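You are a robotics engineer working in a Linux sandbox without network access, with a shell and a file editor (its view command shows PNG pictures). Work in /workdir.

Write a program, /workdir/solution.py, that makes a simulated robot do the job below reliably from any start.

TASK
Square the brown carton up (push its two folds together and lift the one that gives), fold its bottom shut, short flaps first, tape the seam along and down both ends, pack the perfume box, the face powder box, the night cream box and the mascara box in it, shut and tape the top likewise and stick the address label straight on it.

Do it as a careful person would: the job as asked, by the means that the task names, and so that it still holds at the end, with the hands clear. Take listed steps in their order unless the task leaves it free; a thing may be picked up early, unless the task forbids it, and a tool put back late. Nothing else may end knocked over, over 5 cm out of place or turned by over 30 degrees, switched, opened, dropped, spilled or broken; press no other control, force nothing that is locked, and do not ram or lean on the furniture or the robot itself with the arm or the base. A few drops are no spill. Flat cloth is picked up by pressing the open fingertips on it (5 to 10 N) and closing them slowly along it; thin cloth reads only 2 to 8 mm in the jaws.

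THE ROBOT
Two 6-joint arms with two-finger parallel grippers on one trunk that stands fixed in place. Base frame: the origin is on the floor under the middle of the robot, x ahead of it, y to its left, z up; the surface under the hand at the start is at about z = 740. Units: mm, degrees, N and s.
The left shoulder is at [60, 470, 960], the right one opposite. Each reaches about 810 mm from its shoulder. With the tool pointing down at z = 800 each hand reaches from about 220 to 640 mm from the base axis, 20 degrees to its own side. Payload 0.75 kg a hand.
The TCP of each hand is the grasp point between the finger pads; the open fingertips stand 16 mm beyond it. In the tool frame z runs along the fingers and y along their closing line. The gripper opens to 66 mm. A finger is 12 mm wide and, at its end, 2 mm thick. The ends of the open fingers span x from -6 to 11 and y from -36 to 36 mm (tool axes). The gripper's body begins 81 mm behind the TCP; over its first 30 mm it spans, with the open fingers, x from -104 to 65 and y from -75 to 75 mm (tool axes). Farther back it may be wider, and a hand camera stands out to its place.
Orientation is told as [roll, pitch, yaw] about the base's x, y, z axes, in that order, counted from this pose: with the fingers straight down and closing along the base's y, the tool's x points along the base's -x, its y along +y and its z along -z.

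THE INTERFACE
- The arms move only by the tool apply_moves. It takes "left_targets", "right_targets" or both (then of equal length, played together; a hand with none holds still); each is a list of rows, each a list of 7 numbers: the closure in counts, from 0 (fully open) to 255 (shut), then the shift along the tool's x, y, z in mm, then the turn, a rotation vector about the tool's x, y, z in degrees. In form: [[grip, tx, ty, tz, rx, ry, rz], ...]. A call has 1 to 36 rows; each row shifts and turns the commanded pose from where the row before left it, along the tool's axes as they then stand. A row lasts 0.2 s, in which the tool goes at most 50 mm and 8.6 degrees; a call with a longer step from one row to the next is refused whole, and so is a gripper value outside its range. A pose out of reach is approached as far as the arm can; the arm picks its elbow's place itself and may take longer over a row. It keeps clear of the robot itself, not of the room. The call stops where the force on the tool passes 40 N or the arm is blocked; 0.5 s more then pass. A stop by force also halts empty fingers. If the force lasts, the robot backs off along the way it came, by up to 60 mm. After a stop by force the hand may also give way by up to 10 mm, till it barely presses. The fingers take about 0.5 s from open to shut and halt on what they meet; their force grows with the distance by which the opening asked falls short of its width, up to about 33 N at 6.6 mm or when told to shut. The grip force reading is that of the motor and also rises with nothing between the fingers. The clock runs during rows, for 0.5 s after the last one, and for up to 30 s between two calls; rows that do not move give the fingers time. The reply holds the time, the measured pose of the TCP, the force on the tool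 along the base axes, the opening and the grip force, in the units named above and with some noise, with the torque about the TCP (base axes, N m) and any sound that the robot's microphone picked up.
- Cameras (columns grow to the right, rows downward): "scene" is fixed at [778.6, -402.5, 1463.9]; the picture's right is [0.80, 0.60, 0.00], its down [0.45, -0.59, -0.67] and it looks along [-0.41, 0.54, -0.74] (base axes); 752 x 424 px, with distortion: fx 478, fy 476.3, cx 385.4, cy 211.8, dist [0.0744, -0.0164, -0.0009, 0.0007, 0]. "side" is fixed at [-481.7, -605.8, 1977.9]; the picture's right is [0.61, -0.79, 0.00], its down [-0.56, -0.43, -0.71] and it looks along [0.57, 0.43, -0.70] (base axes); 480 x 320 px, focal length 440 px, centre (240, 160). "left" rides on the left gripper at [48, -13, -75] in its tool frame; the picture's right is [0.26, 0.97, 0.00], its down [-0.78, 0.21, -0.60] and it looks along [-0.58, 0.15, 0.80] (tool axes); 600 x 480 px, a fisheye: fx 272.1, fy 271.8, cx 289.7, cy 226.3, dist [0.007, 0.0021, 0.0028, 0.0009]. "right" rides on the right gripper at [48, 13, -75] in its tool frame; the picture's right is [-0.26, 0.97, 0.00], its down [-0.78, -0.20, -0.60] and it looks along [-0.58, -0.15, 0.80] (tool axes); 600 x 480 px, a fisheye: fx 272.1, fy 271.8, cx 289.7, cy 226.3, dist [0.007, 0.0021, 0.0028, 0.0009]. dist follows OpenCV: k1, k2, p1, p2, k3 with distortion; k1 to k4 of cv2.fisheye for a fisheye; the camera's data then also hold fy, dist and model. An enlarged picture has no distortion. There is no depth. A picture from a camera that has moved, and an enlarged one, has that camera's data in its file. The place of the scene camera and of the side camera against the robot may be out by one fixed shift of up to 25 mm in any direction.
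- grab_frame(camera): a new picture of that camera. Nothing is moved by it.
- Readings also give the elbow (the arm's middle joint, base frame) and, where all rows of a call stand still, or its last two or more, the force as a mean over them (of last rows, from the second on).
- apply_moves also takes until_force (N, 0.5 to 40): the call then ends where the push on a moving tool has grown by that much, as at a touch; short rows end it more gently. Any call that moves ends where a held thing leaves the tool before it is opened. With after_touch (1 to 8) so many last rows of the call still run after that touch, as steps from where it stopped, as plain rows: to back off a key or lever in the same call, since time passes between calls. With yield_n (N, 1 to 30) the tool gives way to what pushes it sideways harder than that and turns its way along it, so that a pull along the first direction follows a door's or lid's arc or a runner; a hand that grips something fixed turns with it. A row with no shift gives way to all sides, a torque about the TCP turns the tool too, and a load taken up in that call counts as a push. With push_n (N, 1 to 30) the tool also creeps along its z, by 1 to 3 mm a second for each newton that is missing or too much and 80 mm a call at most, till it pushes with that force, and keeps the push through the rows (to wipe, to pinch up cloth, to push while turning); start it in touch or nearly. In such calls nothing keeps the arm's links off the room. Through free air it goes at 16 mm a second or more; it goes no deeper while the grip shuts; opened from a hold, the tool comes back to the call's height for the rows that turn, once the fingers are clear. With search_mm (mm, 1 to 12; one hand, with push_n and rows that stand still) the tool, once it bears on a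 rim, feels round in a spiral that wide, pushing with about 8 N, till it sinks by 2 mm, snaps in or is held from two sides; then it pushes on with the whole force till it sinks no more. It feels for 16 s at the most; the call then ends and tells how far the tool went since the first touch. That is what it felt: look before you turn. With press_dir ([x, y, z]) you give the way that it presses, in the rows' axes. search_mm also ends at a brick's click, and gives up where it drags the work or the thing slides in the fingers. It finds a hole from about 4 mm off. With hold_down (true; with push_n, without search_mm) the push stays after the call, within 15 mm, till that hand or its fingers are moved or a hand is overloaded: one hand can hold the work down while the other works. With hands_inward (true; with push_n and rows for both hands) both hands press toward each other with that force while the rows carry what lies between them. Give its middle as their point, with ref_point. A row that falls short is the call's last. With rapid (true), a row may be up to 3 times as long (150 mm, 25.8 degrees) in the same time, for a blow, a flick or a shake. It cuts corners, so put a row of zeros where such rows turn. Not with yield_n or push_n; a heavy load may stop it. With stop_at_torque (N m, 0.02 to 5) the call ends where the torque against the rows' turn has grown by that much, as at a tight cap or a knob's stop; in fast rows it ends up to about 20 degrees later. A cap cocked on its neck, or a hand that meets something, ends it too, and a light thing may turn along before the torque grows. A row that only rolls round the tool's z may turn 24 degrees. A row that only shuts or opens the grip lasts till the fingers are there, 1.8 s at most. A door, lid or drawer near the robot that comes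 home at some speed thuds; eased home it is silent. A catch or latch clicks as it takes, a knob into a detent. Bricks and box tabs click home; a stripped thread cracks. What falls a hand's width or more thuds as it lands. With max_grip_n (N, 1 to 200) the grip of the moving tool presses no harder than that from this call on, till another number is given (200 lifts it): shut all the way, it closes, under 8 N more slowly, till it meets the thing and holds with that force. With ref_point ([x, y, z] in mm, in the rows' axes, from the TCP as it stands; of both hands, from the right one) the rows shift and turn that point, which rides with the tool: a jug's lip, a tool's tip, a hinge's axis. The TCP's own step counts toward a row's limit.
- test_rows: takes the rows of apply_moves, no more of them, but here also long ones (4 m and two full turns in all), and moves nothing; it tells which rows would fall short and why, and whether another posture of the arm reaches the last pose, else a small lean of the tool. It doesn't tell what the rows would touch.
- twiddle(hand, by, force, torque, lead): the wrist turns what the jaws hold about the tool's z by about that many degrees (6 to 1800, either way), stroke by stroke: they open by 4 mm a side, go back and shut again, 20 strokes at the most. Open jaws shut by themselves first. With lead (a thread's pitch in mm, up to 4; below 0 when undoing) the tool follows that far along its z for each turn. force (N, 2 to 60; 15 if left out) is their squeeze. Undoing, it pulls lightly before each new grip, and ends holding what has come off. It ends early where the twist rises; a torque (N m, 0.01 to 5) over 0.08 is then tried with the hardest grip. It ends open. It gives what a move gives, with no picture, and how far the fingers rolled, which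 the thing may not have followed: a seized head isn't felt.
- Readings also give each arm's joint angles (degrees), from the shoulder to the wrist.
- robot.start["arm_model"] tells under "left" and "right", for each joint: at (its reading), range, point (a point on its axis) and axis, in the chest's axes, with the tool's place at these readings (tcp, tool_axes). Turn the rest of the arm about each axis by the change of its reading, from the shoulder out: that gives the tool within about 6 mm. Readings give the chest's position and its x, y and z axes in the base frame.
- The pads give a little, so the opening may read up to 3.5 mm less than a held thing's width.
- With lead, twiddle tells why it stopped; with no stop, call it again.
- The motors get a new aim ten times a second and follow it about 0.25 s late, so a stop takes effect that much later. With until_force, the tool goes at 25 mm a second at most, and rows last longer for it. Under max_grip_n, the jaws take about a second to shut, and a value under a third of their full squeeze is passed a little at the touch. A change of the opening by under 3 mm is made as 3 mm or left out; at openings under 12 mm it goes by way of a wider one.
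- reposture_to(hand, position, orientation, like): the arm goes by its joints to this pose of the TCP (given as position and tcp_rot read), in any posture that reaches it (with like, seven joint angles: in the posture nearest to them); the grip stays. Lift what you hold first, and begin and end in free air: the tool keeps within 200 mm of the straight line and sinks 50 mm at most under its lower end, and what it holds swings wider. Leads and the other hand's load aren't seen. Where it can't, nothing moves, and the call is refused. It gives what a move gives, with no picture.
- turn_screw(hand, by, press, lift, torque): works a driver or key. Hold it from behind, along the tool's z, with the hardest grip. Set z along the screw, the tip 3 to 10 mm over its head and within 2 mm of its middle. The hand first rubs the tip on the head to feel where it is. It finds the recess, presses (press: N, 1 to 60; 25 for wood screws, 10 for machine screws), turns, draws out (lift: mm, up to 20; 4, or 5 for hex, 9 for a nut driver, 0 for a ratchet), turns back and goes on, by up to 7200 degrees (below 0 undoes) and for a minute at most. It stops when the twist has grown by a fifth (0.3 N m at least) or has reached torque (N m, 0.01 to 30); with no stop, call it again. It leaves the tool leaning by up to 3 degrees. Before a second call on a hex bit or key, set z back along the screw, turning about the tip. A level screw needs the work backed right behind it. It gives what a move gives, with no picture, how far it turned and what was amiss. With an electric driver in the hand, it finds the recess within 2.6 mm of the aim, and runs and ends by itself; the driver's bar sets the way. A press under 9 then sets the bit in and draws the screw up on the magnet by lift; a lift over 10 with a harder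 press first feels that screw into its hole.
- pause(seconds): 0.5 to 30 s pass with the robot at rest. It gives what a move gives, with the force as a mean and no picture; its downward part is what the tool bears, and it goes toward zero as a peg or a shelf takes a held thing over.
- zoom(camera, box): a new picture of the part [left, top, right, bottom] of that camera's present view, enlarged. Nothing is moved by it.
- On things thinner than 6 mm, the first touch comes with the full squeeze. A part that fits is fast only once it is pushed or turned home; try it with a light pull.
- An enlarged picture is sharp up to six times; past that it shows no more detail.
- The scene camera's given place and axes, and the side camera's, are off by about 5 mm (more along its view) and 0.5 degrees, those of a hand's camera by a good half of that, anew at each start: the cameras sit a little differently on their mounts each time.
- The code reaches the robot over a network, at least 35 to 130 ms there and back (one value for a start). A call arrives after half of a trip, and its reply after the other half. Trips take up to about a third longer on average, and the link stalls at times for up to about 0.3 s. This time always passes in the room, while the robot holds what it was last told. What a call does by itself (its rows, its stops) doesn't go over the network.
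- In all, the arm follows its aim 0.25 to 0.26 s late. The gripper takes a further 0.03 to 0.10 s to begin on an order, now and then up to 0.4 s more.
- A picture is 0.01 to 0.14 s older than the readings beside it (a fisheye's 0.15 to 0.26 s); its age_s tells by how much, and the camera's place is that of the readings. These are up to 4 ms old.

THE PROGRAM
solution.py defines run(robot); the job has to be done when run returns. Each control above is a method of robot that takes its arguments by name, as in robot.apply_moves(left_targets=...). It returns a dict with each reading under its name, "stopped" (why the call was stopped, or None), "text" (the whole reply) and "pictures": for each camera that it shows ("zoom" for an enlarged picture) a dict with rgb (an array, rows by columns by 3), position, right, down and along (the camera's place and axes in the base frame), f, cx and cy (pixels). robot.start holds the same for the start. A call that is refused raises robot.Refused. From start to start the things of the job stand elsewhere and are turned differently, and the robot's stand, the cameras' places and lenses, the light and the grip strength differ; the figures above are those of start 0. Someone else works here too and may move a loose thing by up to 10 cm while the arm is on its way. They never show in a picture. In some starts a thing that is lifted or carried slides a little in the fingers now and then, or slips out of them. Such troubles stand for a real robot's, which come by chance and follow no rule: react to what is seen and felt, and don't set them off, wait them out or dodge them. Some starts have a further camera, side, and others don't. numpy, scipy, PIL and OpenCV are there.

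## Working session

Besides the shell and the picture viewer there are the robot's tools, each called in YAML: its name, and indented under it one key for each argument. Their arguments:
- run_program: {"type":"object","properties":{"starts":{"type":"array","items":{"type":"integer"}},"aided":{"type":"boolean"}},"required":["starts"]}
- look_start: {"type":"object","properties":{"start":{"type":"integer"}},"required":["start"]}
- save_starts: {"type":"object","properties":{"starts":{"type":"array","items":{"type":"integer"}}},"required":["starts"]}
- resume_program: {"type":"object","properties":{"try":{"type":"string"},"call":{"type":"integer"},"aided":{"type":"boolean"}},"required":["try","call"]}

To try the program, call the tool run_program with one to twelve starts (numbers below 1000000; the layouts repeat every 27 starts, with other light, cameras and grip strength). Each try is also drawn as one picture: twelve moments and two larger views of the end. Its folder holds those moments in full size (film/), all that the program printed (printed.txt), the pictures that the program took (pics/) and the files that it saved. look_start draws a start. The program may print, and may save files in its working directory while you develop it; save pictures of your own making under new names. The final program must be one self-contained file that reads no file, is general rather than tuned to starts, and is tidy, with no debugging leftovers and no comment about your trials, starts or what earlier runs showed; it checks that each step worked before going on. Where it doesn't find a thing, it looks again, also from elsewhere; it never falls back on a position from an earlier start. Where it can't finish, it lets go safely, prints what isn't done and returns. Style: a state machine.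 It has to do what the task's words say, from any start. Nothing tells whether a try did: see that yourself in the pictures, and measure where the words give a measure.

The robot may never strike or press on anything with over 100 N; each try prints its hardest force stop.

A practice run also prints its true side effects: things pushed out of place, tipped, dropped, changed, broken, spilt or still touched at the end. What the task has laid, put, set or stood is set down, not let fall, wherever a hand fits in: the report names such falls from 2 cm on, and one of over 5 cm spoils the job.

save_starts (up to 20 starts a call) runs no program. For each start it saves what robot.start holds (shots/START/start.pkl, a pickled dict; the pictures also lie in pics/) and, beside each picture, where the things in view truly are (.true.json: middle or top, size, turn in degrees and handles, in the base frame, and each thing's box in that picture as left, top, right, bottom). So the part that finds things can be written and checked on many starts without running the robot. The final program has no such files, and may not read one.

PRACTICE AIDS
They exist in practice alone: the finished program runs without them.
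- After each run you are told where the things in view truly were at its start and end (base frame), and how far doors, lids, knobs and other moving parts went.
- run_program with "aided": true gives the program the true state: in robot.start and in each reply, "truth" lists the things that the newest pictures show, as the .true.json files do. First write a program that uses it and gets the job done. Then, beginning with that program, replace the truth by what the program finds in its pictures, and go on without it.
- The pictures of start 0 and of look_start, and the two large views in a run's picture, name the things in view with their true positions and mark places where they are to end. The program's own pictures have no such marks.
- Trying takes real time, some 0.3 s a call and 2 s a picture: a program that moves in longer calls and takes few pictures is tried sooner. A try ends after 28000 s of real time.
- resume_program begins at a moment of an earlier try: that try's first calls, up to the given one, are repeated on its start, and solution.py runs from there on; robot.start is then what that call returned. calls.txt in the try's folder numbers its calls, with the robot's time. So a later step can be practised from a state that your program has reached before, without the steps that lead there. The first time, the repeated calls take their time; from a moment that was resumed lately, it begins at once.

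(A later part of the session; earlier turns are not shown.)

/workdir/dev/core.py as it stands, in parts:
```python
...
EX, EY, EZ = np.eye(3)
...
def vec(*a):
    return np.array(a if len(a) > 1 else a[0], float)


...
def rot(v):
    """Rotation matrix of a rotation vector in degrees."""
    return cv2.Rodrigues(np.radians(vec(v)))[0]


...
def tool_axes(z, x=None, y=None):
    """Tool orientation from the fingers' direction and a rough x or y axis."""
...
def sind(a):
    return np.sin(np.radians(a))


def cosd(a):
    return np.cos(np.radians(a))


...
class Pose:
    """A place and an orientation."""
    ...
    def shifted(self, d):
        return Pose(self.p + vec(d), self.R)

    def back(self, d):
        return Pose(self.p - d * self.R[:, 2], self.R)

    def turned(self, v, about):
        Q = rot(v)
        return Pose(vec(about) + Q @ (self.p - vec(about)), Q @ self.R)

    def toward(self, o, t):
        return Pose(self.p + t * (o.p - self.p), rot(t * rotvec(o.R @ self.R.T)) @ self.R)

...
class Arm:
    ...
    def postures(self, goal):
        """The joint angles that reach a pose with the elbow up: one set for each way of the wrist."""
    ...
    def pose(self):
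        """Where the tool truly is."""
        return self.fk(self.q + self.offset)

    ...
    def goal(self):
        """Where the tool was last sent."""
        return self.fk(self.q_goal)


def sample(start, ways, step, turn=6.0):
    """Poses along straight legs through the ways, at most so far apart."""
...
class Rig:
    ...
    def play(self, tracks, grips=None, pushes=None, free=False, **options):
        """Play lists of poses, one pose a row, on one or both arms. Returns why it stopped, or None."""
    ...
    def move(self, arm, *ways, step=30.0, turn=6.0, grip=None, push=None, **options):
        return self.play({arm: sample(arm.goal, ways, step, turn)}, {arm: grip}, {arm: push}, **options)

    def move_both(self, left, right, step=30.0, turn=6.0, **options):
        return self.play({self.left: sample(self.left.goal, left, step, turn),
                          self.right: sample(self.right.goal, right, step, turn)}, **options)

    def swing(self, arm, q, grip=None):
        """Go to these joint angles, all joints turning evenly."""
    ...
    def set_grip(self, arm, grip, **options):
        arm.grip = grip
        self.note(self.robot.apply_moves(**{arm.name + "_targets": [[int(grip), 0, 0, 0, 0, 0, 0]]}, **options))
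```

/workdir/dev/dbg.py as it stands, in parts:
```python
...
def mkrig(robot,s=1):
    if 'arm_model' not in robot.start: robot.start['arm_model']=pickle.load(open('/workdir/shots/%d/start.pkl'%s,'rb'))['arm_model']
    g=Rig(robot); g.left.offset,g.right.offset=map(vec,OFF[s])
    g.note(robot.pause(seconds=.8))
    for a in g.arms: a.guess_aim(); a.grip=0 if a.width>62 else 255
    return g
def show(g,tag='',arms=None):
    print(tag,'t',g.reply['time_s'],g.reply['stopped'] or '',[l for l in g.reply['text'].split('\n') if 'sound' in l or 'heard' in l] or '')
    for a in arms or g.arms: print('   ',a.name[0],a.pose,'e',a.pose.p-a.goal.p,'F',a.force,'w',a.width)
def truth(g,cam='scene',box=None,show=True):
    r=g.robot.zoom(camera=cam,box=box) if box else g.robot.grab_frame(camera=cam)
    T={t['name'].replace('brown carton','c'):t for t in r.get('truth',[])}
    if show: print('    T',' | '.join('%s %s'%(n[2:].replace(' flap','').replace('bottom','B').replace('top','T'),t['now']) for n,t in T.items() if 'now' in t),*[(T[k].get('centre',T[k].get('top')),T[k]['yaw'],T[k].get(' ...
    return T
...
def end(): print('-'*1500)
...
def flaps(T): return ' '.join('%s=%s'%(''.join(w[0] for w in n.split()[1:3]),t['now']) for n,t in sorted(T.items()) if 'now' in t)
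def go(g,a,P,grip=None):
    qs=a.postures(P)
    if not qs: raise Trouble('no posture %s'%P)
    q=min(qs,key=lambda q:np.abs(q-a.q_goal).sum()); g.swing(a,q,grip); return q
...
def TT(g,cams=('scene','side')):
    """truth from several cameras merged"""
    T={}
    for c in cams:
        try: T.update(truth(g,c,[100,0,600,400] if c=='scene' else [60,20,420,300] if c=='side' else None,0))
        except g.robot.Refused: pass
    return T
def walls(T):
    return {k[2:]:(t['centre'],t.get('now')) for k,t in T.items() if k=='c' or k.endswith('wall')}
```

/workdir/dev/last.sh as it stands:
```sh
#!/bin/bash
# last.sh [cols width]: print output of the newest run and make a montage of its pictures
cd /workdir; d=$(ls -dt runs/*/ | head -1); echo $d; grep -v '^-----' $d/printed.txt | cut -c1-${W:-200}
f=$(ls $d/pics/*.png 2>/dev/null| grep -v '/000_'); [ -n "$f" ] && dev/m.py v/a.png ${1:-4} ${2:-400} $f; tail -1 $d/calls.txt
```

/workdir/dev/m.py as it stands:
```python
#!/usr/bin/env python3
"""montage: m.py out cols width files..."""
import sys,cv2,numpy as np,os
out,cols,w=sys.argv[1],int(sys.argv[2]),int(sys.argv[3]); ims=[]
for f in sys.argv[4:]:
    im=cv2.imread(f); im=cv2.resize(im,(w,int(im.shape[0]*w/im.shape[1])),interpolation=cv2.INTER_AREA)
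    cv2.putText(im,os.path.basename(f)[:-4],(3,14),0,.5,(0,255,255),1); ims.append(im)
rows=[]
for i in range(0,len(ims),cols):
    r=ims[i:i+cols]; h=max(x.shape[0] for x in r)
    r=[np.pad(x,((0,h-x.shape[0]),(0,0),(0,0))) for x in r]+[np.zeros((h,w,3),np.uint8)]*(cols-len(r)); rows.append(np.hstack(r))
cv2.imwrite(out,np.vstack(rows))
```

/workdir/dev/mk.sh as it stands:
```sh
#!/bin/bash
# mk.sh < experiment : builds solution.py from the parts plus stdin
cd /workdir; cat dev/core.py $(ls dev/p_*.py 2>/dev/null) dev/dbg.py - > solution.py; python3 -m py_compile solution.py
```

run_program:
  starts: [1]
  aided: true

```text
start 1: the program ran to its end; ended at 125 s after 139 calls; force stops 0; side effects: none; picture: runs/031_start1/film.png
truly, at the start (base frame, mm): perfume box middle [323.0, 280.0, 757.0], turned 13.0 degrees; brown carton inside top [355.0, 105.0, 813.0], turned -90.0 degrees; face powder box middle [459.0, -317.0, 752.0], turned -10.0 degrees; night cream box middle [473.0, 291.0, 758.0], turned 164.0 degrees; mascara box middle [359.0, -225.0, 751.0], turned 175.0 degrees; address label middle [513.0, -240.0, 815.0], turned -90.0 degrees; brown carton left bottom flap middle [318.0, 135.0, 748.0], turned to 0.0 degrees (shut 90.0, open 0.0); brown carton front bottom flap middle [314.0, 105.0, 742.0], turned to 0.0 degrees (shut 90.0, open 0.0); brown carton left wall middle [395.0, 135.0, 748.0], turned to 2.0 degrees (shut 90.0, open 0.0); brown carton back bottom flap middle [314.0, -35.0, 751.0], turned to 0.0 degrees (shut 90.0, open 0.0); brown carton right bottom flap middle [318.0, -65.0, 744.0], turned to -0.0 degrees (shut 90.0, open 0.0); brown carton left top flap middle [472.0, 135.0, 748.0], turned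 to 0.0 degrees (shut 90.0, open 0.0); brown carton front top flap middle [476.0, 105.0, 742.0], turned to 0.0 degrees (shut 90.0, open 0.0); brown carton back wall middle [395.0, -35.0, 751.0], turned to 178.0 degrees (shut 90.0, open 0.0); brown carton right wall middle [395.0, -65.0, 744.0], turned to 2.0 degrees (shut 90.0, open 0.0); brown carton back top flap middle [476.0, -35.0, 751.0], turned to 0.0 degrees (shut 90.0, open 0.0)
truly, at the end (base frame, mm): perfume box middle [323.0, 280.0, 757.0], turned 13.0 degrees; brown carton inside top [367.0, 122.0, 813.0], turned -90.0 degrees; face powder box middle [459.0, -317.0, 752.0], turned -10.0 degrees; night cream box middle [473.0, 291.0, 758.0], turned 164.0 degrees; mascara box middle [359.0, -225.0, 751.0], turned 175.0 degrees; address label middle [513.0, -240.0, 815.0], turned -90.0 degrees; brown carton left wall middle [406.0, 152.0, 748.0], turned to 2.0 degrees (shut 90.0, open 0.0); brown carton right wall middle [406.0, -49.0, 744.0], turned to 2.0 degrees (shut 90.0, open 0.0); brown carton left bottom flap middle [329.0, 152.0, 748.0], turned to 0.0 degrees (shut 90.0, open 0.0); brown carton right bottom flap middle [328.0, -48.0, 744.0], turned to -0.0 degrees (shut 90.0, open 0.0); brown carton back wall middle [406.0, -18.0, 751.0], turned to 178.0 degrees (shut 90.0, open 0.0); brown carton right top flap middle [483.0, -49.0, 744.0], turned to 0.0 degrees (shut 90.0, open 0.0); brown carton left top flap middle [484.0, 151.0, 748.0], turned to 0.0 degrees (shut 90.0, open 0.0); brown carton back bottom flap middle [324.0, -18.0, 751.0], turned to 0.0 degrees (shut 90.0, open 0.0); brown carton front bottom flap middle [325.0, 122.0, 742.0], turned to 0.0 degrees (shut 90.0, open 0.0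); brown carton back top flap middle [487.0, -19.0, 751.0], turned to 0.0 degrees (shut 90.0, open 0.0)
truly, parts that move: brown carton left bottom flap turns from 90 (shut) to 0 (open) degrees: 0 at the start, 0 to 0 on the way, 0 at the end; brown carton front bottom flap turns from 90 (shut) to 0 (open) degrees: 0 at the start, 0 to 0 on the way, 0 at the end; brown carton left wall turns from 90 (shut) to 0 (open) degrees: 2 at the start, 2 to 2.8 on the way, 2 at the end; brown carton back bottom flap turns from 90 (shut) to 0 (open) degrees: 0 at the start, 0 to 0 on the way, 0 at the end; brown carton right bottom flap turns from 90 (shut) to 0 (open) degrees: -0 at the start, -0 to -0 on the way, -0 at the end; brown carton left top flap turns from 90 (shut) to 0 (open) degrees: 0 at the start, 0 to 0 on the way, 0 at the end; brown carton front top flap turns from 90 (shut) to 0 (open) degrees: 0 at the start, 0 to 0 on the way, 0 at the end; brown carton back wall turns from 90 (shut) to 0 (open) degrees: 178 at the start, 177.2 to 178 on the way, 178 at the end
 7.2] [11.8  6.3] [-12.3   1.1] [(2.0, 748.0), (2.0, 744.0)]
    22  [-7.7  5.5] [5.9 7.2] [17.2  7.1] [-17.5   1.4] [(2.0, 748.0), (2.0, 744.0)]
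    28  [-9.9  7. ] [7.3 7.7] [21.8  8.2] [-22.8   1.3] [(2.0, 748.0), (2.0, 744.0)]
    rest 2.0
22 0 22 2.5 touch 7.0 4.0
    8  [-1.1  0.4] [5.8 1.4] [7.7 4.1] [-6.8  1.2] [(2.0, 749.0), (2.0, 744.0)]
    16  [-1.4  0.4] [5.4 1.6] [13.5  2.5] [-13.9   1.5] [(2.0, 749.0), (2.0, 744.0)]
    22  [-1.4  0.3] [5.6 1.6] [20.7  2.6] [-20.1   1.9] [(2.0, 749.0), (2.0, 744.0)]
    28  [-1.3  0.3] [5.9 2. ] [25.9  2.5] [-23.9   1.6] [(2.0, 749.0), (2.0, 744.0)]
    rest 2.0
0 0 0 0 touch 1.4 -1.9
    8  [-3.2  0.8] [-1.4  0.4] [8.2 2.5] [-11.1   5.6] [(2.0, 748.0), (2.0, 744.0)]
    16  [-2.9  0.8] [-1.1  0.3] [16.4  1. ] [-19.    5.8] [(2.0, 748.0), (2.0, 744.0)]
    22  [-2.8  0.8] [-1.   0.3] [23.8  1.2] [-24.4   7.3] [(2.0, 748.0), (2.0, 744.0)]
    28  [-2.7  0.8] [-0.8  0.2] [28.5  1.4] [-30.4   7.6] [(2.0, 748.0), (2.0, 744.0)]
    rest 2.0
------------------------------------------------------------------------------------------------------------------------------------------------------------------------------------------------------------------------------------------------------------------------------------------------------------------------------------------------------------------------------------------------------------------------------------------------------------------------------------------------------------------------------------------------------------------------------------------------------------------------------------------------------------------------------------------------------------------------------------------------------------------------------------------------------------------------------------------------------------------------------------------------------------------------------------------------------------------------------------------------------------------------------------------------------------------------------------------------------------------------------------------------------------------------------------------------------------------------------------------------------------------------------------------------------------------------------------------------------------------------------------------------------------------------------------------------------------------------------------------------------------------------------------------------------------
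```

```bash
cd /workdir; dev/last.sh 8 200
```

```text
runs/031_start1/
22 0 22 0 touch 7.1 4.3
    8  [-0.2  0.2] [6.7 0.5] [9.8 8.9] [-5.9  3.2] [(2.0, 749.0), (2.0, 744.0)]
    16  [-0.4  0.2] [6.7 0.5] [14.2  4.2] [-13.2   3.8] [(2.0, 749.0), (2.0, 744.0)]
    22  [-0.6  0.2] [6.7 0.4] [19.5  2.6] [-18.3   2.1] [(2.0, 749.0), (2.0, 744.0)]
    28  [-1.4  0.6] [5.8 0.4] [26.1  3.2] [-24.2   2.5] [(2.0, 749.0), (2.0, 744.0)]
    rest 2.0
22 0 22 4.5 touch 7.0 4.3
    8  [-1.9  0.3] [5.3 4.6] [7.4 2.9] [-7.1  1. ] [(2.2, 749.0), (2.2, 745.0)]
    16  [-2.5  0.3] [5.1 4.9] [13.8  2.2] [-14.2   1.7] [(2.6, 750.0), (2.6, 745.0)]
    22  [-2.6  0.3] [5.  4.9] [19.3  1.4] [-18.5   1.5] [(2.7, 750.0), (2.7, 745.0)]
    28  [-3.   0.5] [4.9 5.2] [25.4  1.7] [-25.5   1.8] [(2.8, 750.0), (2.8, 745.0)]
    rest 2.0
22 0 35 0 touch 6.9 7.8
    8  [-2.9  0.5] [3.9 0.4] [8.9 8.5] [-7.4  4.8] [(2.0, 749.0), (2.0, 744.0)]
    16  [-3.6  0.5] [3.6 0.2] [13.  3.] [-12.9   2.6] [(2.0, 749.0), (2.0, 744.0)]
    22  [-3.5  0.5] [3.9 0.4] [20.6  4.7] [-19.   3.] [(2.0, 749.0), (2.0, 744.0)]
    28  [-3.5  0.5] [4.  0.4] [24.9  2.7] [-24.2   2.8] [(2.0, 749.0), (2.0, 744.0)]
    rest 2.0
22 0 35 2.5 touch 6.9 7.6
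    8  [-0.8  0.5] [6.3 2.7] [7.9 4.8] [-5.3  1.3] [(2.0, 749.0), (2.0, 744.0)]
    16  [-1.2  0.4] [6.1 2.7] [14.2  3.4] [-13.2   2. ] [(2.0, 749.0), (2.0, 744.0)]
    22  [-1.4  0.4] [6.3 3.1] [19.5  1.9] [-17.7   1.3] [(2.8, 750.0), (2.8, 745.0)]
    28  [-1.8  0.6] [5.9 2.9] [25.6  2.2] [-25.2   1.4] [(2.8, 750.0), (2.8, 745.0)]
    rest 2.0
35 0 35 2.5 touch 10.2 7.6
    8  [-3.3  0.8] [4.  3.1] [5.4 3.2] [-6.6  2.5] [(2.0, 748.0), (2.0, 744.0)]
    16  [-3.1  0.8] [4.3 3.1] [13.3  1.9] [-13.4   1.7] [(2.0, 748.0), (2.0, 744.0)]
    22  [-3.4  1. ] [4.2 2.9] [19.8  2.1] [-19.4   2. ] [(2.0, 748.0), (2.0, 744.0)]
    28  [-3.3  0.9] [4.3 3. ] [25.9  2.1] [-25.4   1.9] [(2.0, 748.0), (2.0, 744.0)]
    rest 2.0
10 0 22 4.5 touch 3.8 4.1
    8  [-2.5  0.3] [4.  5.6] [9.  1.7] [-8.8  1.5] [(2.0, 748.0), (2.0, 744.0)]
    16  [-2.5  0.2] [4.2 5.7] [15.2  1.5] [-15.6   1.6] [(2.0, 748.0), (2.0, 744.0)]
    22  [-2.7  0.3] [4.5 5.8] [21.1  1.6] [-20.9   1.9] [(2.6, 749.0), (2.6, 745.0)]
    28  [-2.6  0.2] [4.8 5.9] [27.8  2.4] [-25.3   1.7] [(2.7, 749.0), (2.7, 745.0)]
    rest 2.0
22 2 22 6 touch 6.9 4.2
    8  [-5.   4.5] [5.2 7.1] [5.6 3.2] [-7.2  1.1] [(2.0, 748.0), (2.0, 744.0)]
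    16  [-6.5  4.9] [5.6 7.2] [11.8  6.3] [-12.3   1.1] [(2.0, 748.0), (2.0, 744.0)]
    22  [-7.7  5.5] [5.9 7.2] [17.2  7.1] [-17.5   1.4] [(2.0, 748.0), (2.0, 744.0)]
    28  [-9.9  7. ] [7.3 7.7] [21.8  8.2] [-22.8   1.3] [(2.0, 748.0), (2.0, 744.0)]
    rest 2.0
22 0 22 2.5 touch 7.0 4.0
    8  [-1.1  0.4] [5.8 1.4] [7.7 4.1] [-6.8  1.2] [(2.0, 749.0), (2.0, 744.0)]
    16  [-1.4  0.4] [5.4 1.6] [13.5  2.5] [-13.9   1.5] [(2.0, 749.0), (2.0, 744.0)]
    22  [-1.4  0.3] [5.6 1.6] [20.7  2.6] [-20.1   1.9] [(2.0, 749.0), (2.0, 744.0)]
    28  [-1.3  0.3] [5.9 2. ] [25.9  2.5] [-23.9   1.6] [(2.0, 749.0), (2.0, 744.0)]
    rest 2.0
0 0 0 0 touch 1.4 -1.9
    8  [-3.2  0.8] [-1.4  0.4] [8.2 2.5] [-11.1   5.6] [(2.0, 748.0), (2.0, 744.0)]
    16  [-2.9  0.8] [-1.1  0.3] [16.4  1. ] [-19.    5.8] [(2.0, 748.0), (2.0, 744.0)]
    22  [-2.8  0.8] [-1.   0.3] [23.8  1.2] [-24.4   7.3] [(2.0, 748.0), (2.0, 744.0)]
    28  [-2.7  0.8] [-0.8  0.2] [28.5  1.4] [-30.4   7.6] [(2.0, 748.0), (2.0, 744.0)]
    rest 2.0
139 125.4 s zoom
```

```bash
cd /workdir
dev/mk.sh <<'E'
def run(robot):
    g=mkrig(robot); L,R=g.arms
    box=[170,60,520,330]; C=(-1,0,16); X=460
    # drag
    p=Pose((395,60,752),tool_axes((0,0,-1),y=(0,1,0))).back(16)
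    go(g,L,p.shifted((0,0,50)),0); g.move(L,p,step=12,push=((0,0,-7),(4,0,16))); g.move(L,p.shifted((X-395,0,0)),step=12,push=((0,0,-7),(4,0,16)))
    g.move(L,p.shifted((X-395,0,70)),grip=255); T=truth(g,'scene',box,0); print(walls(T))
    def tl(y,z,t): return Pose((X,y,z),tool_axes((0,-sind(t),-cosd(t)),y=(1,0,0)))@Pose(-vec(C))
    def tr(y,z,t): return Pose((X,y,z),tool_axes((0,sind(t),-cosd(t)),y=(-1,0,0)))@Pose(-vec(C))
    y0=T['c left wall']['centre'][1]+70; a,b=19,22
    l0=tl(y0+12,740+11*sind(a),a); r0=tr(y0-352,740+11*sind(b),b)
    go(g,L,l0.shifted((0,0,60))); go(g,R,r0.shifted((0,0,60)),255)
    g.move_both([l0.shifted((0,0,12))],[r0.shifted((0,0,12))],step=15,free=True)
    g.play({L:sample(L.goal,[l0],4)+[l0]*2,R:sample(R.goal,[r0],4)+[r0]*2},pushes={L:((0,0,-8),C),R:((0,0,-8),C)})
    zl,zr=(L.pose@C)[2],(R.pose@C)[2]; print(zl,zr)
    l1=tl(y0,zl,a); r1=tr(y0-340,zr+5.7,b)
    g.play({L:sample(L.goal,[l1],3),R:sample(R.goal,[r1.shifted((0,-10,0)),r1],3)},pushes={L:((0,0,-2),C)})
    for F in (10,25):
        g.play({L:[l1]*3,R:[r1]*3},pushes={L:((0,-F,-2),C),R:((0,F,0),C)}); print(F,L.pose@C,R.pose@C,truth(g,'scene',box,0)['c left wall']['now'])
    tip=R.pose@C; tl0=L.pose@C
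    def arc(t): return tr(tip[1]+140*(cosd(2)-cosd(t)),tip[2]+140*(sind(t)-sind(2)),b)
    a0=2
    for t,F,lam in ((8,25,19),(16,18,19),(30,10,25),(45,6,38),(60,4,40),(75,3,40),(90,2,40),(103,2,45)):
        P={L:((0,-F,-3),C),R:((0,F,0),C)}; l2=tl(tl0[1],zl+11*(sind(lam)-sind(a)),lam)
        s=g.play({L:[L.goal.toward(l2,x) for x in np.linspace(0,1,6)[1:]],R:[arc(x) for x in np.linspace(a0,t,6)[1:]]+[arc(t)]},pushes=P); a0=t
        T=truth(g,'scene',box,0); print(t,F,s,L.pose.p-l2.p,R.pose.p-arc(t).p,L.force,R.force,flaps(T))
    g.play({R:[arc(x) for x in np.linspace(a0,40,12)]}); T=truth(g,'scene',box,0); print(flaps(T))
    g.move_both([L.goal.shifted((0,10,10)),L.goal.shifted((-40,60,160))],[R.goal.shifted((0,-15,20)),R.goal.shifted((-60,-40,80))])
    T=TT(g); print(flaps(T),walls(T))
    end()
E
```

```text
(no output)
```

run_program:
  starts: [1]
  aided: true

```text
start 1: the program ran to its end; ended at 48 s after 37 calls; force stops 0; side effects: none; picture: runs/032_start1/film.png
truly, at the start (base frame, mm): perfume box middle [323.0, 280.0, 757.0], turned 13.0 degrees; brown carton inside top [355.0, 105.0, 813.0], turned -90.0 degrees; face powder box middle [459.0, -317.0, 752.0], turned -10.0 degrees; night cream box middle [473.0, 291.0, 758.0], turned 164.0 degrees; mascara box middle [359.0, -225.0, 751.0], turned 175.0 degrees; address label middle [513.0, -240.0, 815.0], turned -90.0 degrees; brown carton left bottom flap middle [318.0, 135.0, 748.0], turned to 0.0 degrees (shut 90.0, open 0.0); brown carton front bottom flap middle [314.0, 105.0, 742.0], turned to 0.0 degrees (shut 90.0, open 0.0); brown carton left wall middle [395.0, 135.0, 748.0], turned to 2.0 degrees (shut 90.0, open 0.0); brown carton back bottom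 flap middle [314.0, -35.0, 751.0], turned to 0.0 degrees (shut 90.0, open 0.0); brown carton right bottom flap middle [318.0, -65.0, 744.0], turned to -0.0 degrees (shut 90.0, open 0.0); brown carton left top flap middle [472.0, 135.0, 748.0], turned to 0.0 degrees (shut 90.0, open 0.0); brown carton front top flap middle [476.0, 105.0, 742.0], turned to 0.0 degrees (shut 90.0, open 0.0); brown carton back wall middle [395.0, -35.0, 751.0], turned to 178.0 degrees (shut 90.0, open 0.0); brown carton right wall middle [395.0, -65.0, 744.0], turned to 2.0 degrees (shut 90.0, open 0.0); brown carton back top flap middle [476.0, -35.0, 751.0], turned to 0.0 degrees (shut 90.0, open 0.0)
truly, at the end (base frame, mm): brown carton middle [463.0, 112.0, 742.0], turned -90.0 degrees; perfume box middle [323.0, 280.0, 757.0], turned 13.0 degrees; brown carton inside top [423.0, 112.0, 813.0], turned -90.0 degrees; face powder box middle [459.0, -317.0, 752.0], turned -10.0 degrees; night cream box middle [472.0, 292.0, 758.0], turned 163.0 degrees; mascara box middle [359.0, -225.0, 751.0], turned 175.0 degrees; address label middle [513.0, -240.0, 815.0], turned -90.0 degrees; brown carton right bottom flap middle [386.0, -44.0, 787.0], turned to -0.0 degrees (shut 90.0, open 0.0); brown carton back bottom flap middle [382.0, 3.0, 835.0], turned to 0.0 degrees (shut 90.0, open 0.0); brown carton right wall middle [463.0, -44.0, 787.0], turned to 39.5 degrees (shut 90.0, open 0.0); brown carton back wall middle [463.0, 4.0, 835.0], turned to 140.5 degrees (shut 90.0, open 0.0); brown carton left bottom flap middle [385.0, 159.0, 790.0], turned to -0.0 degrees (shut 90.0, open 0.0); brown carton left wall middle [463.0, 159.0, 790.0], turned to 39.5 degrees (shut 90.0, open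 0.0); red tape gun middle [424.0, 410.0, 769.0], turned 0.0 degrees; brown carton left top flap middle [540.0, 159.0, 790.0], turned to 0.0 degrees (shut 90.0, open 0.0); brown carton right top flap middle [541.0, -43.0, 787.0], turned to -0.0 degrees (shut 90.0, open 0.0)
truly, parts that move: brown carton left bottom flap turns from 90 (shut) to 0 (open) degrees: 0 at the start, 0 to 0 on the way, -0 at the end; brown carton front bottom flap turns from 90 (shut) to 0 (open) degrees: 0 at the start, 0 to 0.7 on the way, 0.7 at the end; brown carton left wall turns from 90 (shut) to 0 (open) degrees: 2 at the start, 2 to 108.2 on the way, 39.5 at the end; brown carton back bottom flap turns from 90 (shut) to 0 (open) degrees: 0 at the start, 0 to 0 on the way, 0 at the end; brown carton right bottom flap turns from 90 (shut) to 0 (open) degrees: -0 at the start, -0 to -0 on the way, -0 at the end; brown carton left top flap turns from 90 (shut) to 0 (open) degrees: 0 at the start, 0 to 0 on the way, 0 at the end; brown carton front top flap turns from 90 (shut) to 0 (open) degrees: 0 at the start, 0 to 0 on the way, 0 at the end; brown carton back wall turns from 90 (shut) to 0 (open) degrees: 178 at the start, 71.8 to 178 on the way, 140.5 at the end
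0.3  6.2  2.8] [-1.6 -7.2  1.2] bb=0.0 bt=0.0 bw=132.0 lb=-0.0 lt=0.0 lw=48.0 rb=-0.0 rt=-0.0 rw=48.0
60 4 None [-1.  -2.2  1.6] [-1.9  3.9  1.2] [0.5 3.6 4.2] [-4.9 -7.7  1.5] bb=0.0 bw=115.2 fb=0.0 lb=-0.0 lt=0.0 lw=64.8 rb=-0.0 rt=-0.0 rw=64.8
75 3 None [-1.5 -2.2  1.7] [-3.6  4.8 -0.1] [-0.1  2.   4.4] [-5.5 -7.7  0.4] bb=0.0 bw=99.6 fb=0.0 lb=-0.0 lt=0.0 lw=80.4 rb=-0.0 rt=-0.0 rw=80.4
90 2 None [-2.2 -2.2  1.7] [-3.1  3.4 -1. ] [-1.9  2.4  6.9] [-6.5 -9.6  0. ] bb=0.0 bt=0.0 bw=85.1 lb=-0.0 lt=0.0 lw=94.9 rb=-0.0 rt=-0.0 rw=94.9
103 2 None [-1.6 -4.5  5. ] [-4.   3.8  0.5] [-3.5  1.2 10.6] [-6.3 -9.4  0.8] bb=0.0 bt=0.0 bw=71.8 lb=-0.0 lt=0.0 lw=108.2 rb=-0.0 rt=-0.0 rw=108.2
bb=0.0 bw=140.4 fb=0.7 lb=-0.0 lt=0.0 lw=39.6 rb=-0.0 rt=-0.0 rw=39.6
bb=0.0 bt=0.0 bw=140.5 lb=-0.0 lt=0.0 lw=39.5 rb=-0.0 rt=-0.0 rw=39.5 {'': ([463.0, 112.0, 742.0], None), 'right wall': ([463.0, -44.0, 787.0], 39.5), 'back wall': ([463.0, 4.0, 835.0], 140.5), 'left wall': ([463.0, 159.0, 790.0], 39.5)}
---------------------------------------------------------------------------------------------------------------------------------------------------------------------------------------------------------------------------------------------------------------------------------------------------------------------------------------------------------------------------------------------------------------------------------------------------------------------------------------------------------------------------------------------------------------------------------------------------------------------------------------------------------------------------------------------------------------------------------------------------------------------------------------------------------------------------------------------------------------------------------------------------------------------------------------------------------------------------------------------------------------------------------------------------------------------------------------------------------------------------------------------------------------------------------------------------------------------------------------------------------------------------------------------------------------------------------------------------------------------------------------------------------------------------------------------------------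---------------------------------------------------------------------------------------------------
```

```bash
cd /workdir; dev/last.sh 5 330
```

```text
runs/032_start1/
{'left wall': ([462.0, 136.0, 748.0], 2.0), 'back wall': ([452.0, -34.0, 751.0], 178.0), 'right wall': ([450.0, -64.0, 744.0], 2.0)}
744.6652845315695 742.6721299440029
10 [463.9 212.5 745.1] [ 457.5 -129.5  748.3] 2.0
25 [464.1 211.5 745.1] [ 458.4 -130.5  748.7] 2.9
8 25 None [2.8 0.3 0.4] [-0.4  0.3 -4.4] [ 7.4 21.2 -2. ] [ -0.6 -24.8  -1.6] bb=0.0 bt=0.0 bw=172.8 fb=0.0 lb=-0.0 lt=0.0 lw=7.2 rb=-0.0 rt=-0.0 rw=7.2
16 18 None [1.9 0.1 0.5] [ 1.6  0.6 -1.3] [ 4.1 13.7 -4.1] [ -0.1 -16.2  -0.6] bb=0.0 bt=0.0 bw=163.5 fb=0.0 lb=-0.0 lt=0.0 lw=16.5 rb=-0.0 rt=-0.0 rw=16.5
30 10 None [-0.6 -1.   0.4] [1.4 1.2 1.4] [ 4.7  8.  -1.6] [ 0.8 -9.7  0.9] bb=0.0 bt=0.0 bw=147.9 fb=0.0 lb=-0.0 lt=0.0 lw=32.2 rb=-0.0 rt=-0.0 rw=32.1
45 6 None [-0.4 -1.1  0.4] [0.5 2.5 0.9] [-0.3  6.2  2.8] [-1.6 -7.2  1.2] bb=0.0 bt=0.0 bw=132.0 lb=-0.0 lt=0.0 lw=48.0 rb=-0.0 rt=-0.0 rw=48.0
60 4 None [-1.  -2.2  1.6] [-1.9  3.9  1.2] [0.5 3.6 4.2] [-4.9 -7.7  1.5] bb=0.0 bw=115.2 fb=0.0 lb=-0.0 lt=0.0 lw=64.8 rb=-0.0 rt=-0.0 rw=64.8
75 3 None [-1.5 -2.2  1.7] [-3.6  4.8 -0.1] [-0.1  2.   4.4] [-5.5 -7.7  0.4] bb=0.0 bw=99.6 fb=0.0 lb=-0.0 lt=0.0 lw=80.4 rb=-0.0 rt=-0.0 rw=80.4
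90 2 None [-2.2 -2.2  1.7] [-3.1  3.4 -1. ] [-1.9  2.4  6.9] [-6.5 -9.6  0. ] bb=0.0 bt=0.0 bw=85.1 lb=-0.0 lt=0.0 lw=94.9 rb=-0.0 rt=-0.0 rw=94.9
103 2 None [-1.6 -4.5  5. ] [-4.   3.8  0.5] [-3.5  1.2 10.6] [-6.3 -9.4  0.8] bb=0.0 bt=0.0 bw=71.8 lb=-0.0 lt=0.0 lw=108.2 rb=-0.0 rt=-0.0 rw=108.2
bb=0.0 bw=140.4 fb=0.7 lb=-0.0 lt=0.0 lw=39.6 rb=-0.0 rt=-0.0 rw=39.6
bb=0.0 bt=0.0 bw=140.5 lb=-0.0 lt=0.0 lw=39.5 rb=-0.0 rt=-0.0 rw=39.5 {'': ([463.0, 112.0, 742.0], None), 'right wall': ([463.0, -44.0, 787.0], 39.5), 'back wall': ([463.0, 4.0, 835.0], 140.5), 'left 
37 47.5 s zoom
```

View /workdir/v/a.png

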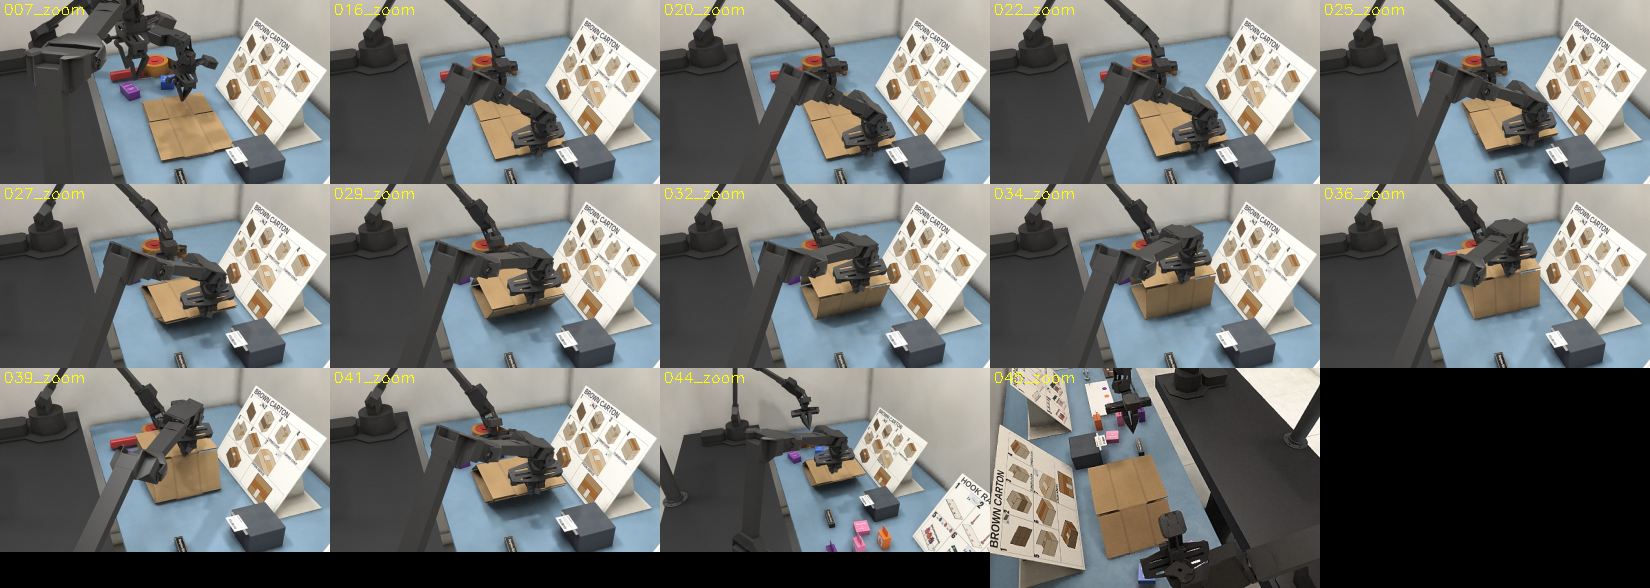

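```bash
cd /workdir
dev/mk.sh <<'E'
def run(robot):
    g=mkrig(robot); L,R=g.arms
    g.swing(L,vec(0,-20,100,0,80,0),grip=0)
    T=TT(g); c=vec(T['c back wall']['centre'])
    ps=55; G=Pose(c+(-116+15,-44,0),tool_axes((cosd(ps),sind(ps),0),x=(1,0,0)))
    pre=G.back(55); pre=pre.turned(-pre.R[:,0]*8*np.sign(pre.R[2,1])*-1,pre.p); print(G,pre,R.postures(G),R.q)
    if pre.R[2,2]>0: pre=G.back(55); pre=pre.turned(-pre.R[:,0]*8*np.sign(pre.R[2,1]),pre.p)
    go(g,R,pre.shifted((0,-30,90)),60); g.move(R,pre,free=True); TT(g)
    g.move(R,G,step=12); g.set_grip(R,255); show(g,'grip',[R]); T=TT(g); print(flaps(T))
    G1=Pose((G.p[0]+40,G.p[1],1015),G.R); g.move(R,G1,step=15); T=TT(g); print(flaps(T))
    G2=Pose((492,-14,1015),rot(90*EY)@G.R); print(R.postures(G2),R.q)
    g.move(R,G2,step=15,turn=5); T=TT(g); print(flaps(T),walls(T))
    G3=G2.shifted((0,0,957-1015)); g.move(R,G3,step=8); T=TT(g); print(flaps(T),walls(T))
    g.set_grip(R,150); g.move(R,G3.shifted((0,-20,50)),G3.shifted((-60,-150,80))); T=TT(g); print(flaps(T),walls(T))
    end()
E
```

```text
(no output)
```

resume_program:
  try: "032_start1"
  call: 37
  aided: true

```text
start 1: the program ran to its end; ended at 77 s after 25 calls; force stops 0; side effects: none; picture: runs/033_start1/film.png
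truly, at the start (base frame, mm): perfume box middle [323.0, 280.0, 757.0], turned 13.0 degrees; brown carton inside top [355.0, 105.0, 813.0], turned -90.0 degrees; face powder box middle [459.0, -317.0, 752.0], turned -10.0 degrees; night cream box middle [473.0, 291.0, 758.0], turned 164.0 degrees; mascara box middle [359.0, -225.0, 751.0], turned 175.0 degrees; address label middle [513.0, -240.0, 815.0], turned -90.0 degrees; brown carton left bottom flap middle [318.0, 135.0, 748.0], turned to 0.0 degrees (shut 90.0, open 0.0); brown carton front bottom flap middle [314.0, 105.0, 742.0], turned to 0.0 degrees (shut 90.0, open 0.0); brown carton left wall middle [395.0, 135.0, 748.0], turned to 2.0 degrees (shut 90.0, open 0.0); brown carton back bottom flap middle [314.0, -35.0, 751.0], turned to 0.0 degrees (shut 90.0, open 0.0); brown carton right bottom flap middle [318.0, -65.0, 744.0], turned to -0.0 degrees (shut 90.0, open 0.0); brown carton left top flap middle [472.0, 135.0, 748.0], turned to 0.0 degrees (shut 90.0, open 0.0); brown carton front top flap middle [476.0, 105.0, 742.0], turned to 0.0 degrees (shut 90.0, open 0.0); brown carton back wall middle [395.0, -35.0, 751.0], turned to 178.0 degrees (shut 90.0, open 0.0); brown carton right wall middle [395.0, -65.0, 744.0], turned to 2.0 degrees (shut 90.0, open 0.0); brown carton back top flap middle [476.0, -35.0, 751.0], turned to 0.0 degrees (shut 90.0, open 0.0)
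truly, at the end (base frame, mm): brown carton middle [375.0, 102.0, 856.0], turned -91.0 degrees; perfume box middle [323.0, 280.0, 757.0], turned 13.0 degrees; brown carton inside top [446.0, 100.0, 896.0], turned -91.0 degrees; face powder box middle [459.0, -317.0, 752.0], turned -10.0 degrees; night cream box middle [472.0, 292.0, 758.0], turned 163.0 degrees; mascara box middle [359.0, -225.0, 751.0], turned 175.0 degrees; address label middle [513.0, -240.0, 815.0], turned -90.0 degrees; brown carton right bottom flap middle [432.0, -39.0, 934.0], turned to 0.2 degrees (shut 90.0, open 0.0); brown carton right wall middle [432.0, -39.0, 856.0], turned to 57.2 degrees (shut 90.0, open 0.0); brown carton back bottom flap middle [495.0, 24.0, 938.0], turned to 0.4 degrees (shut 90.0, open 0.0); brown carton back wall middle [495.0, 24.0, 856.0], turned to 122.8 degrees (shut 90.0, open 0.0); brown carton right top flap middle [432.0, -39.0, 779.0], turned to -0.0 degrees (shut 90.0, open 0.0); brown carton front bottom flap middle [375.0, 102.0, 938.0], turned to 0.7 degrees (shut 90.0, open 0.0); label feeder middle [576.0, -240.0, 777.0], turned -90.0 degrees; brown carton back top flap middle [495.0, 24.0, 775.0], turned to -1.0 degrees (shut 90.0, open 0.0); brown carton left bottom flap middle [438.0, 164.0, 934.0], turned to -0.0 degrees (shut 90.0, open 0.0)
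truly, parts that move: brown carton left bottom flap turns from 90 (shut) to 0 (open) degrees: 0 at the start, 0 to 0 on the way, -0 at the end; brown carton front bottom flap turns from 90 (shut) to 0 (open) degrees: 0 at the start, 0 to 0.7 on the way, 0.7 at the end; brown carton left wall turns from 90 (shut) to 0 (open) degrees: 2 at the start, 2 to 108.2 on the way, 57.2 at the end; brown carton back bottom flap turns from 90 (shut) to 0 (open) degrees: 0 at the start, -0.9 to 0.6 on the way, 0.4 at the end; brown carton right bottom flap turns from 90 (shut) to 0 (open) degrees: -0 at the start, -0 to 0.3 on the way, 0.2 at the end; brown carton left top flap turns from 90 (shut) to 0 (open) degrees: 0 at the start, 0 to 0 on the way, 0 at the end; brown carton front top flap turns from 90 (shut) to 0 (open) degrees: 0 at the start, 0 to 0.4 on the way, 0.4 at the end; brown carton back wall turns from 90 (shut) to 0 (open) degrees: 178 at the start, 71.8 to 178 on the way, 122.8 at the end
1.3 -0.6] F [-1.2 -1.4  1.7] w 2.3
bb=-0.2 bt=0.0 bw=139.6 fb=0.7 ft=0.4 lb=-0.0 lw=40.4 rb=0.1 rt=-0.0 rw=40.4
bb=0.6 bt=0.0 bw=122.1 fb=0.7 ft=0.4 lb=-0.0 lw=57.9 rb=0.1 rt=-0.0 rw=57.9
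[array([ 34.1,  35.8,  61.5,  53.1,  58.1, -75.4]), array([  34.1,   35.8,   61.5, -126.9,  -58.1,  104.6])] [ 50.2  16.8 120.1  -9.1 -48.1 -79.5]
bb=-0.9 bt=0.0 bw=122.1 fb=0.7 lb=-0.0 lw=57.9 rb=0.1 rt=-0.0 rw=57.9 {'': ([373.0, 97.0, 896.0], None), 'back wall': ([495.0, 23.0, 896.0], 122.1), 'right wall': ([433.0, -41.0, 894.0], 57.9), 'left wall': ([435.0, 162.0, 898.0], 57.9)}
bb=0.3 bt=-0.1 bw=122.7 fb=0.7 lb=-0.0 lw=57.3 rb=0.1 rt=-0.0 rw=57.3 {'': ([375.0, 102.0, 857.0], None), 'back wall': ([496.0, 26.0, 857.0], 122.7), 'right wall': ([435.0, -38.0, 856.0], 57.3), 'left wall': ([437.0, 165.0, 857.0], 57.3)}
bb=0.4 bt=-1.0 bw=122.8 fb=0.7 lb=-0.0 rb=0.2 rt=-0.0 rw=57.2 {'': ([375.0, 102.0, 856.0], None), 'right wall': ([432.0, -39.0, 856.0], 57.2), 'back wall': ([495.0, 24.0, 856.0], 122.8)}
------------------------------------------------------------------------------------------------------------------------------------------------------------------------------------------------------------------------------------------------------------------------------------------------------------------------------------------------------------------------------------------------------------------------------------------------------------------------------------------------------------------------------------------------------------------------------------------------------------------------------------------------------------------------------------------------------------------------------------------------------------------------------------------------------------------------------------------------------------------------------------------------------------------------------------------------------------------------------------------------------------------------------------------------------------------------------------------------------------------------------------------------------------------------------------------------------------------------------------------------------------------------------------------------------------------------------------------------------------------------------------------------------------------------------------------------------------------------------------------------------------------------------------------------------------
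```

```bash
cd /workdir; W=330 dev/last.sh 4 420
```

```text
runs/033_start1/
[362. -40. 835.] z[57. 82.  0.] y[   0.    0. -100.] [330.5 -85.1 835. ] z[ 57.  81. -14.] y[ -8. -11. -99.] [array([ 54.9,  45.6, 121. ,  -0.1, -76.6, -90. ])] [ 37.5  17.3  95.8  20.1  54.6 -58.9]
grip t 62.6  
    r [362.8 -38.7 834.4] z[57. 82.  0.] y[   0.    0. -100.] e [ 0.8  1.3 -0.6] F [-1.2 -1.4  1.7] w 2.3
bb=-0.2 bt=0.0 bw=139.6 fb=0.7 ft=0.4 lb=-0.0 lw=40.4 rb=0.1 rt=-0.0 rw=40.4
bb=0.6 bt=0.0 bw=122.1 fb=0.7 ft=0.4 lb=-0.0 lw=57.9 rb=0.1 rt=-0.0 rw=57.9
[array([ 34.1,  35.8,  61.5,  53.1,  58.1, -75.4]), array([  34.1,   35.8,   61.5, -126.9,  -58.1,  104.6])] [ 50.2  16.8 120.1  -9.1 -48.1 -79.5]
bb=-0.9 bt=0.0 bw=122.1 fb=0.7 lb=-0.0 lw=57.9 rb=0.1 rt=-0.0 rw=57.9 {'': ([373.0, 97.0, 896.0], None), 'back wall': ([495.0, 23.0, 896.0], 122.1), 'right wall': ([433.0, -41.0, 894.0], 57.9), 'left wall': ([435.0, 162.0, 898.0], 57.9)}
bb=0.3 bt=-0.1 bw=122.7 fb=0.7 lb=-0.0 lw=57.3 rb=0.1 rt=-0.0 rw=57.3 {'': ([375.0, 102.0, 857.0], None), 'back wall': ([496.0, 26.0, 857.0], 122.7), 'right wall': ([435.0, -38.0, 856.0], 57.3), 'left wall': ([437.0, 165.0, 857.0], 57.3)}
bb=0.4 bt=-1.0 bw=122.8 fb=0.7 lb=-0.0 rb=0.2 rt=-0.0 rw=57.2 {'': ([375.0, 102.0, 856.0], None), 'right wall': ([432.0, -39.0, 856.0], 57.2), 'back wall': ([495.0, 24.0, 856.0], 122.8)}
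62 76.7 s zoom
```

View /workdir/v/a.png

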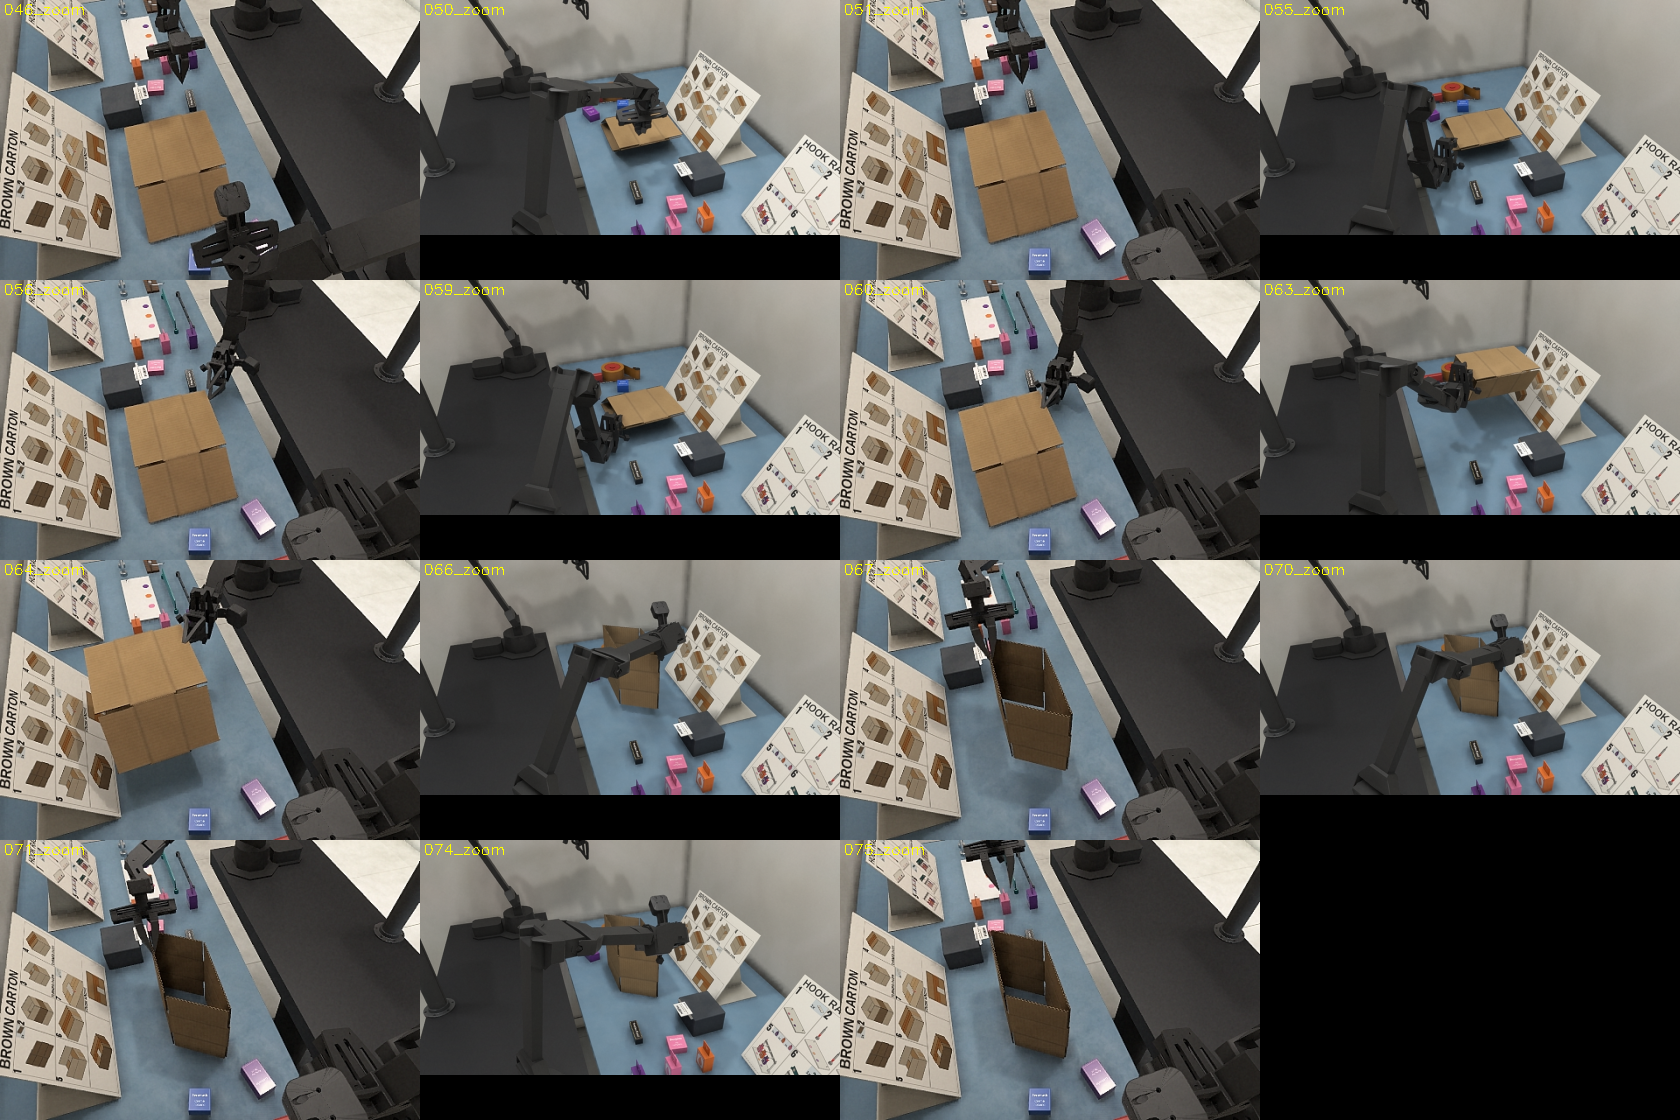

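```bash
cd /workdir
tail -12 runs/033_start1/calls.txt
dev/mk.sh <<'E'
def run(robot):
    g=mkrig(robot); L,R=g.arms; C=vec(4,0,16)
    T=TT(g,('side',)); H=vec(T['c back wall']['centre'])+(-1.7,100,15); t0=T['c right wall']['now']
    def at(t,off=0):
        n=vec(cosd(t),sind(t),0); d=vec(-sind(t),cosd(t),0); m=vec(cosd(t/2+45),sind(t/2+45),0)
        return Pose(H+d*105+n*(7+off),tool_axes(-m*sind(65)-EZ*cosd(65),x=-EZ))@Pose(-C)
    go(g,L,at(t0,40).shifted((0,0,60)),255); g.move(L,at(t0,20),free=True)
    for top in (100,115,130,145):
        g.play({L:[at(t) for t in np.arange(t0,top+1,4)]}); T=TT(g,('side',)); print(top,flaps(T),L.force)
        g.play({L:[at(t) for t in np.arange(top,t0-1,-4)]}); T=TT(g,('side',)); print('  back',flaps(T),L.force)
    end()
E
```

```text
51 66.2 s zoom
52 66.3 s zoom
53 70.7 s apply_moves
54 70.8 s zoom
55 70.9 s zoom
56 73.2 s apply_moves
57 73.3 s zoom
58 73.4 s zoom
59 74.4 s apply_moves
60 76.5 s apply_moves
61 76.5 s zoom
62 76.7 s zoom
```

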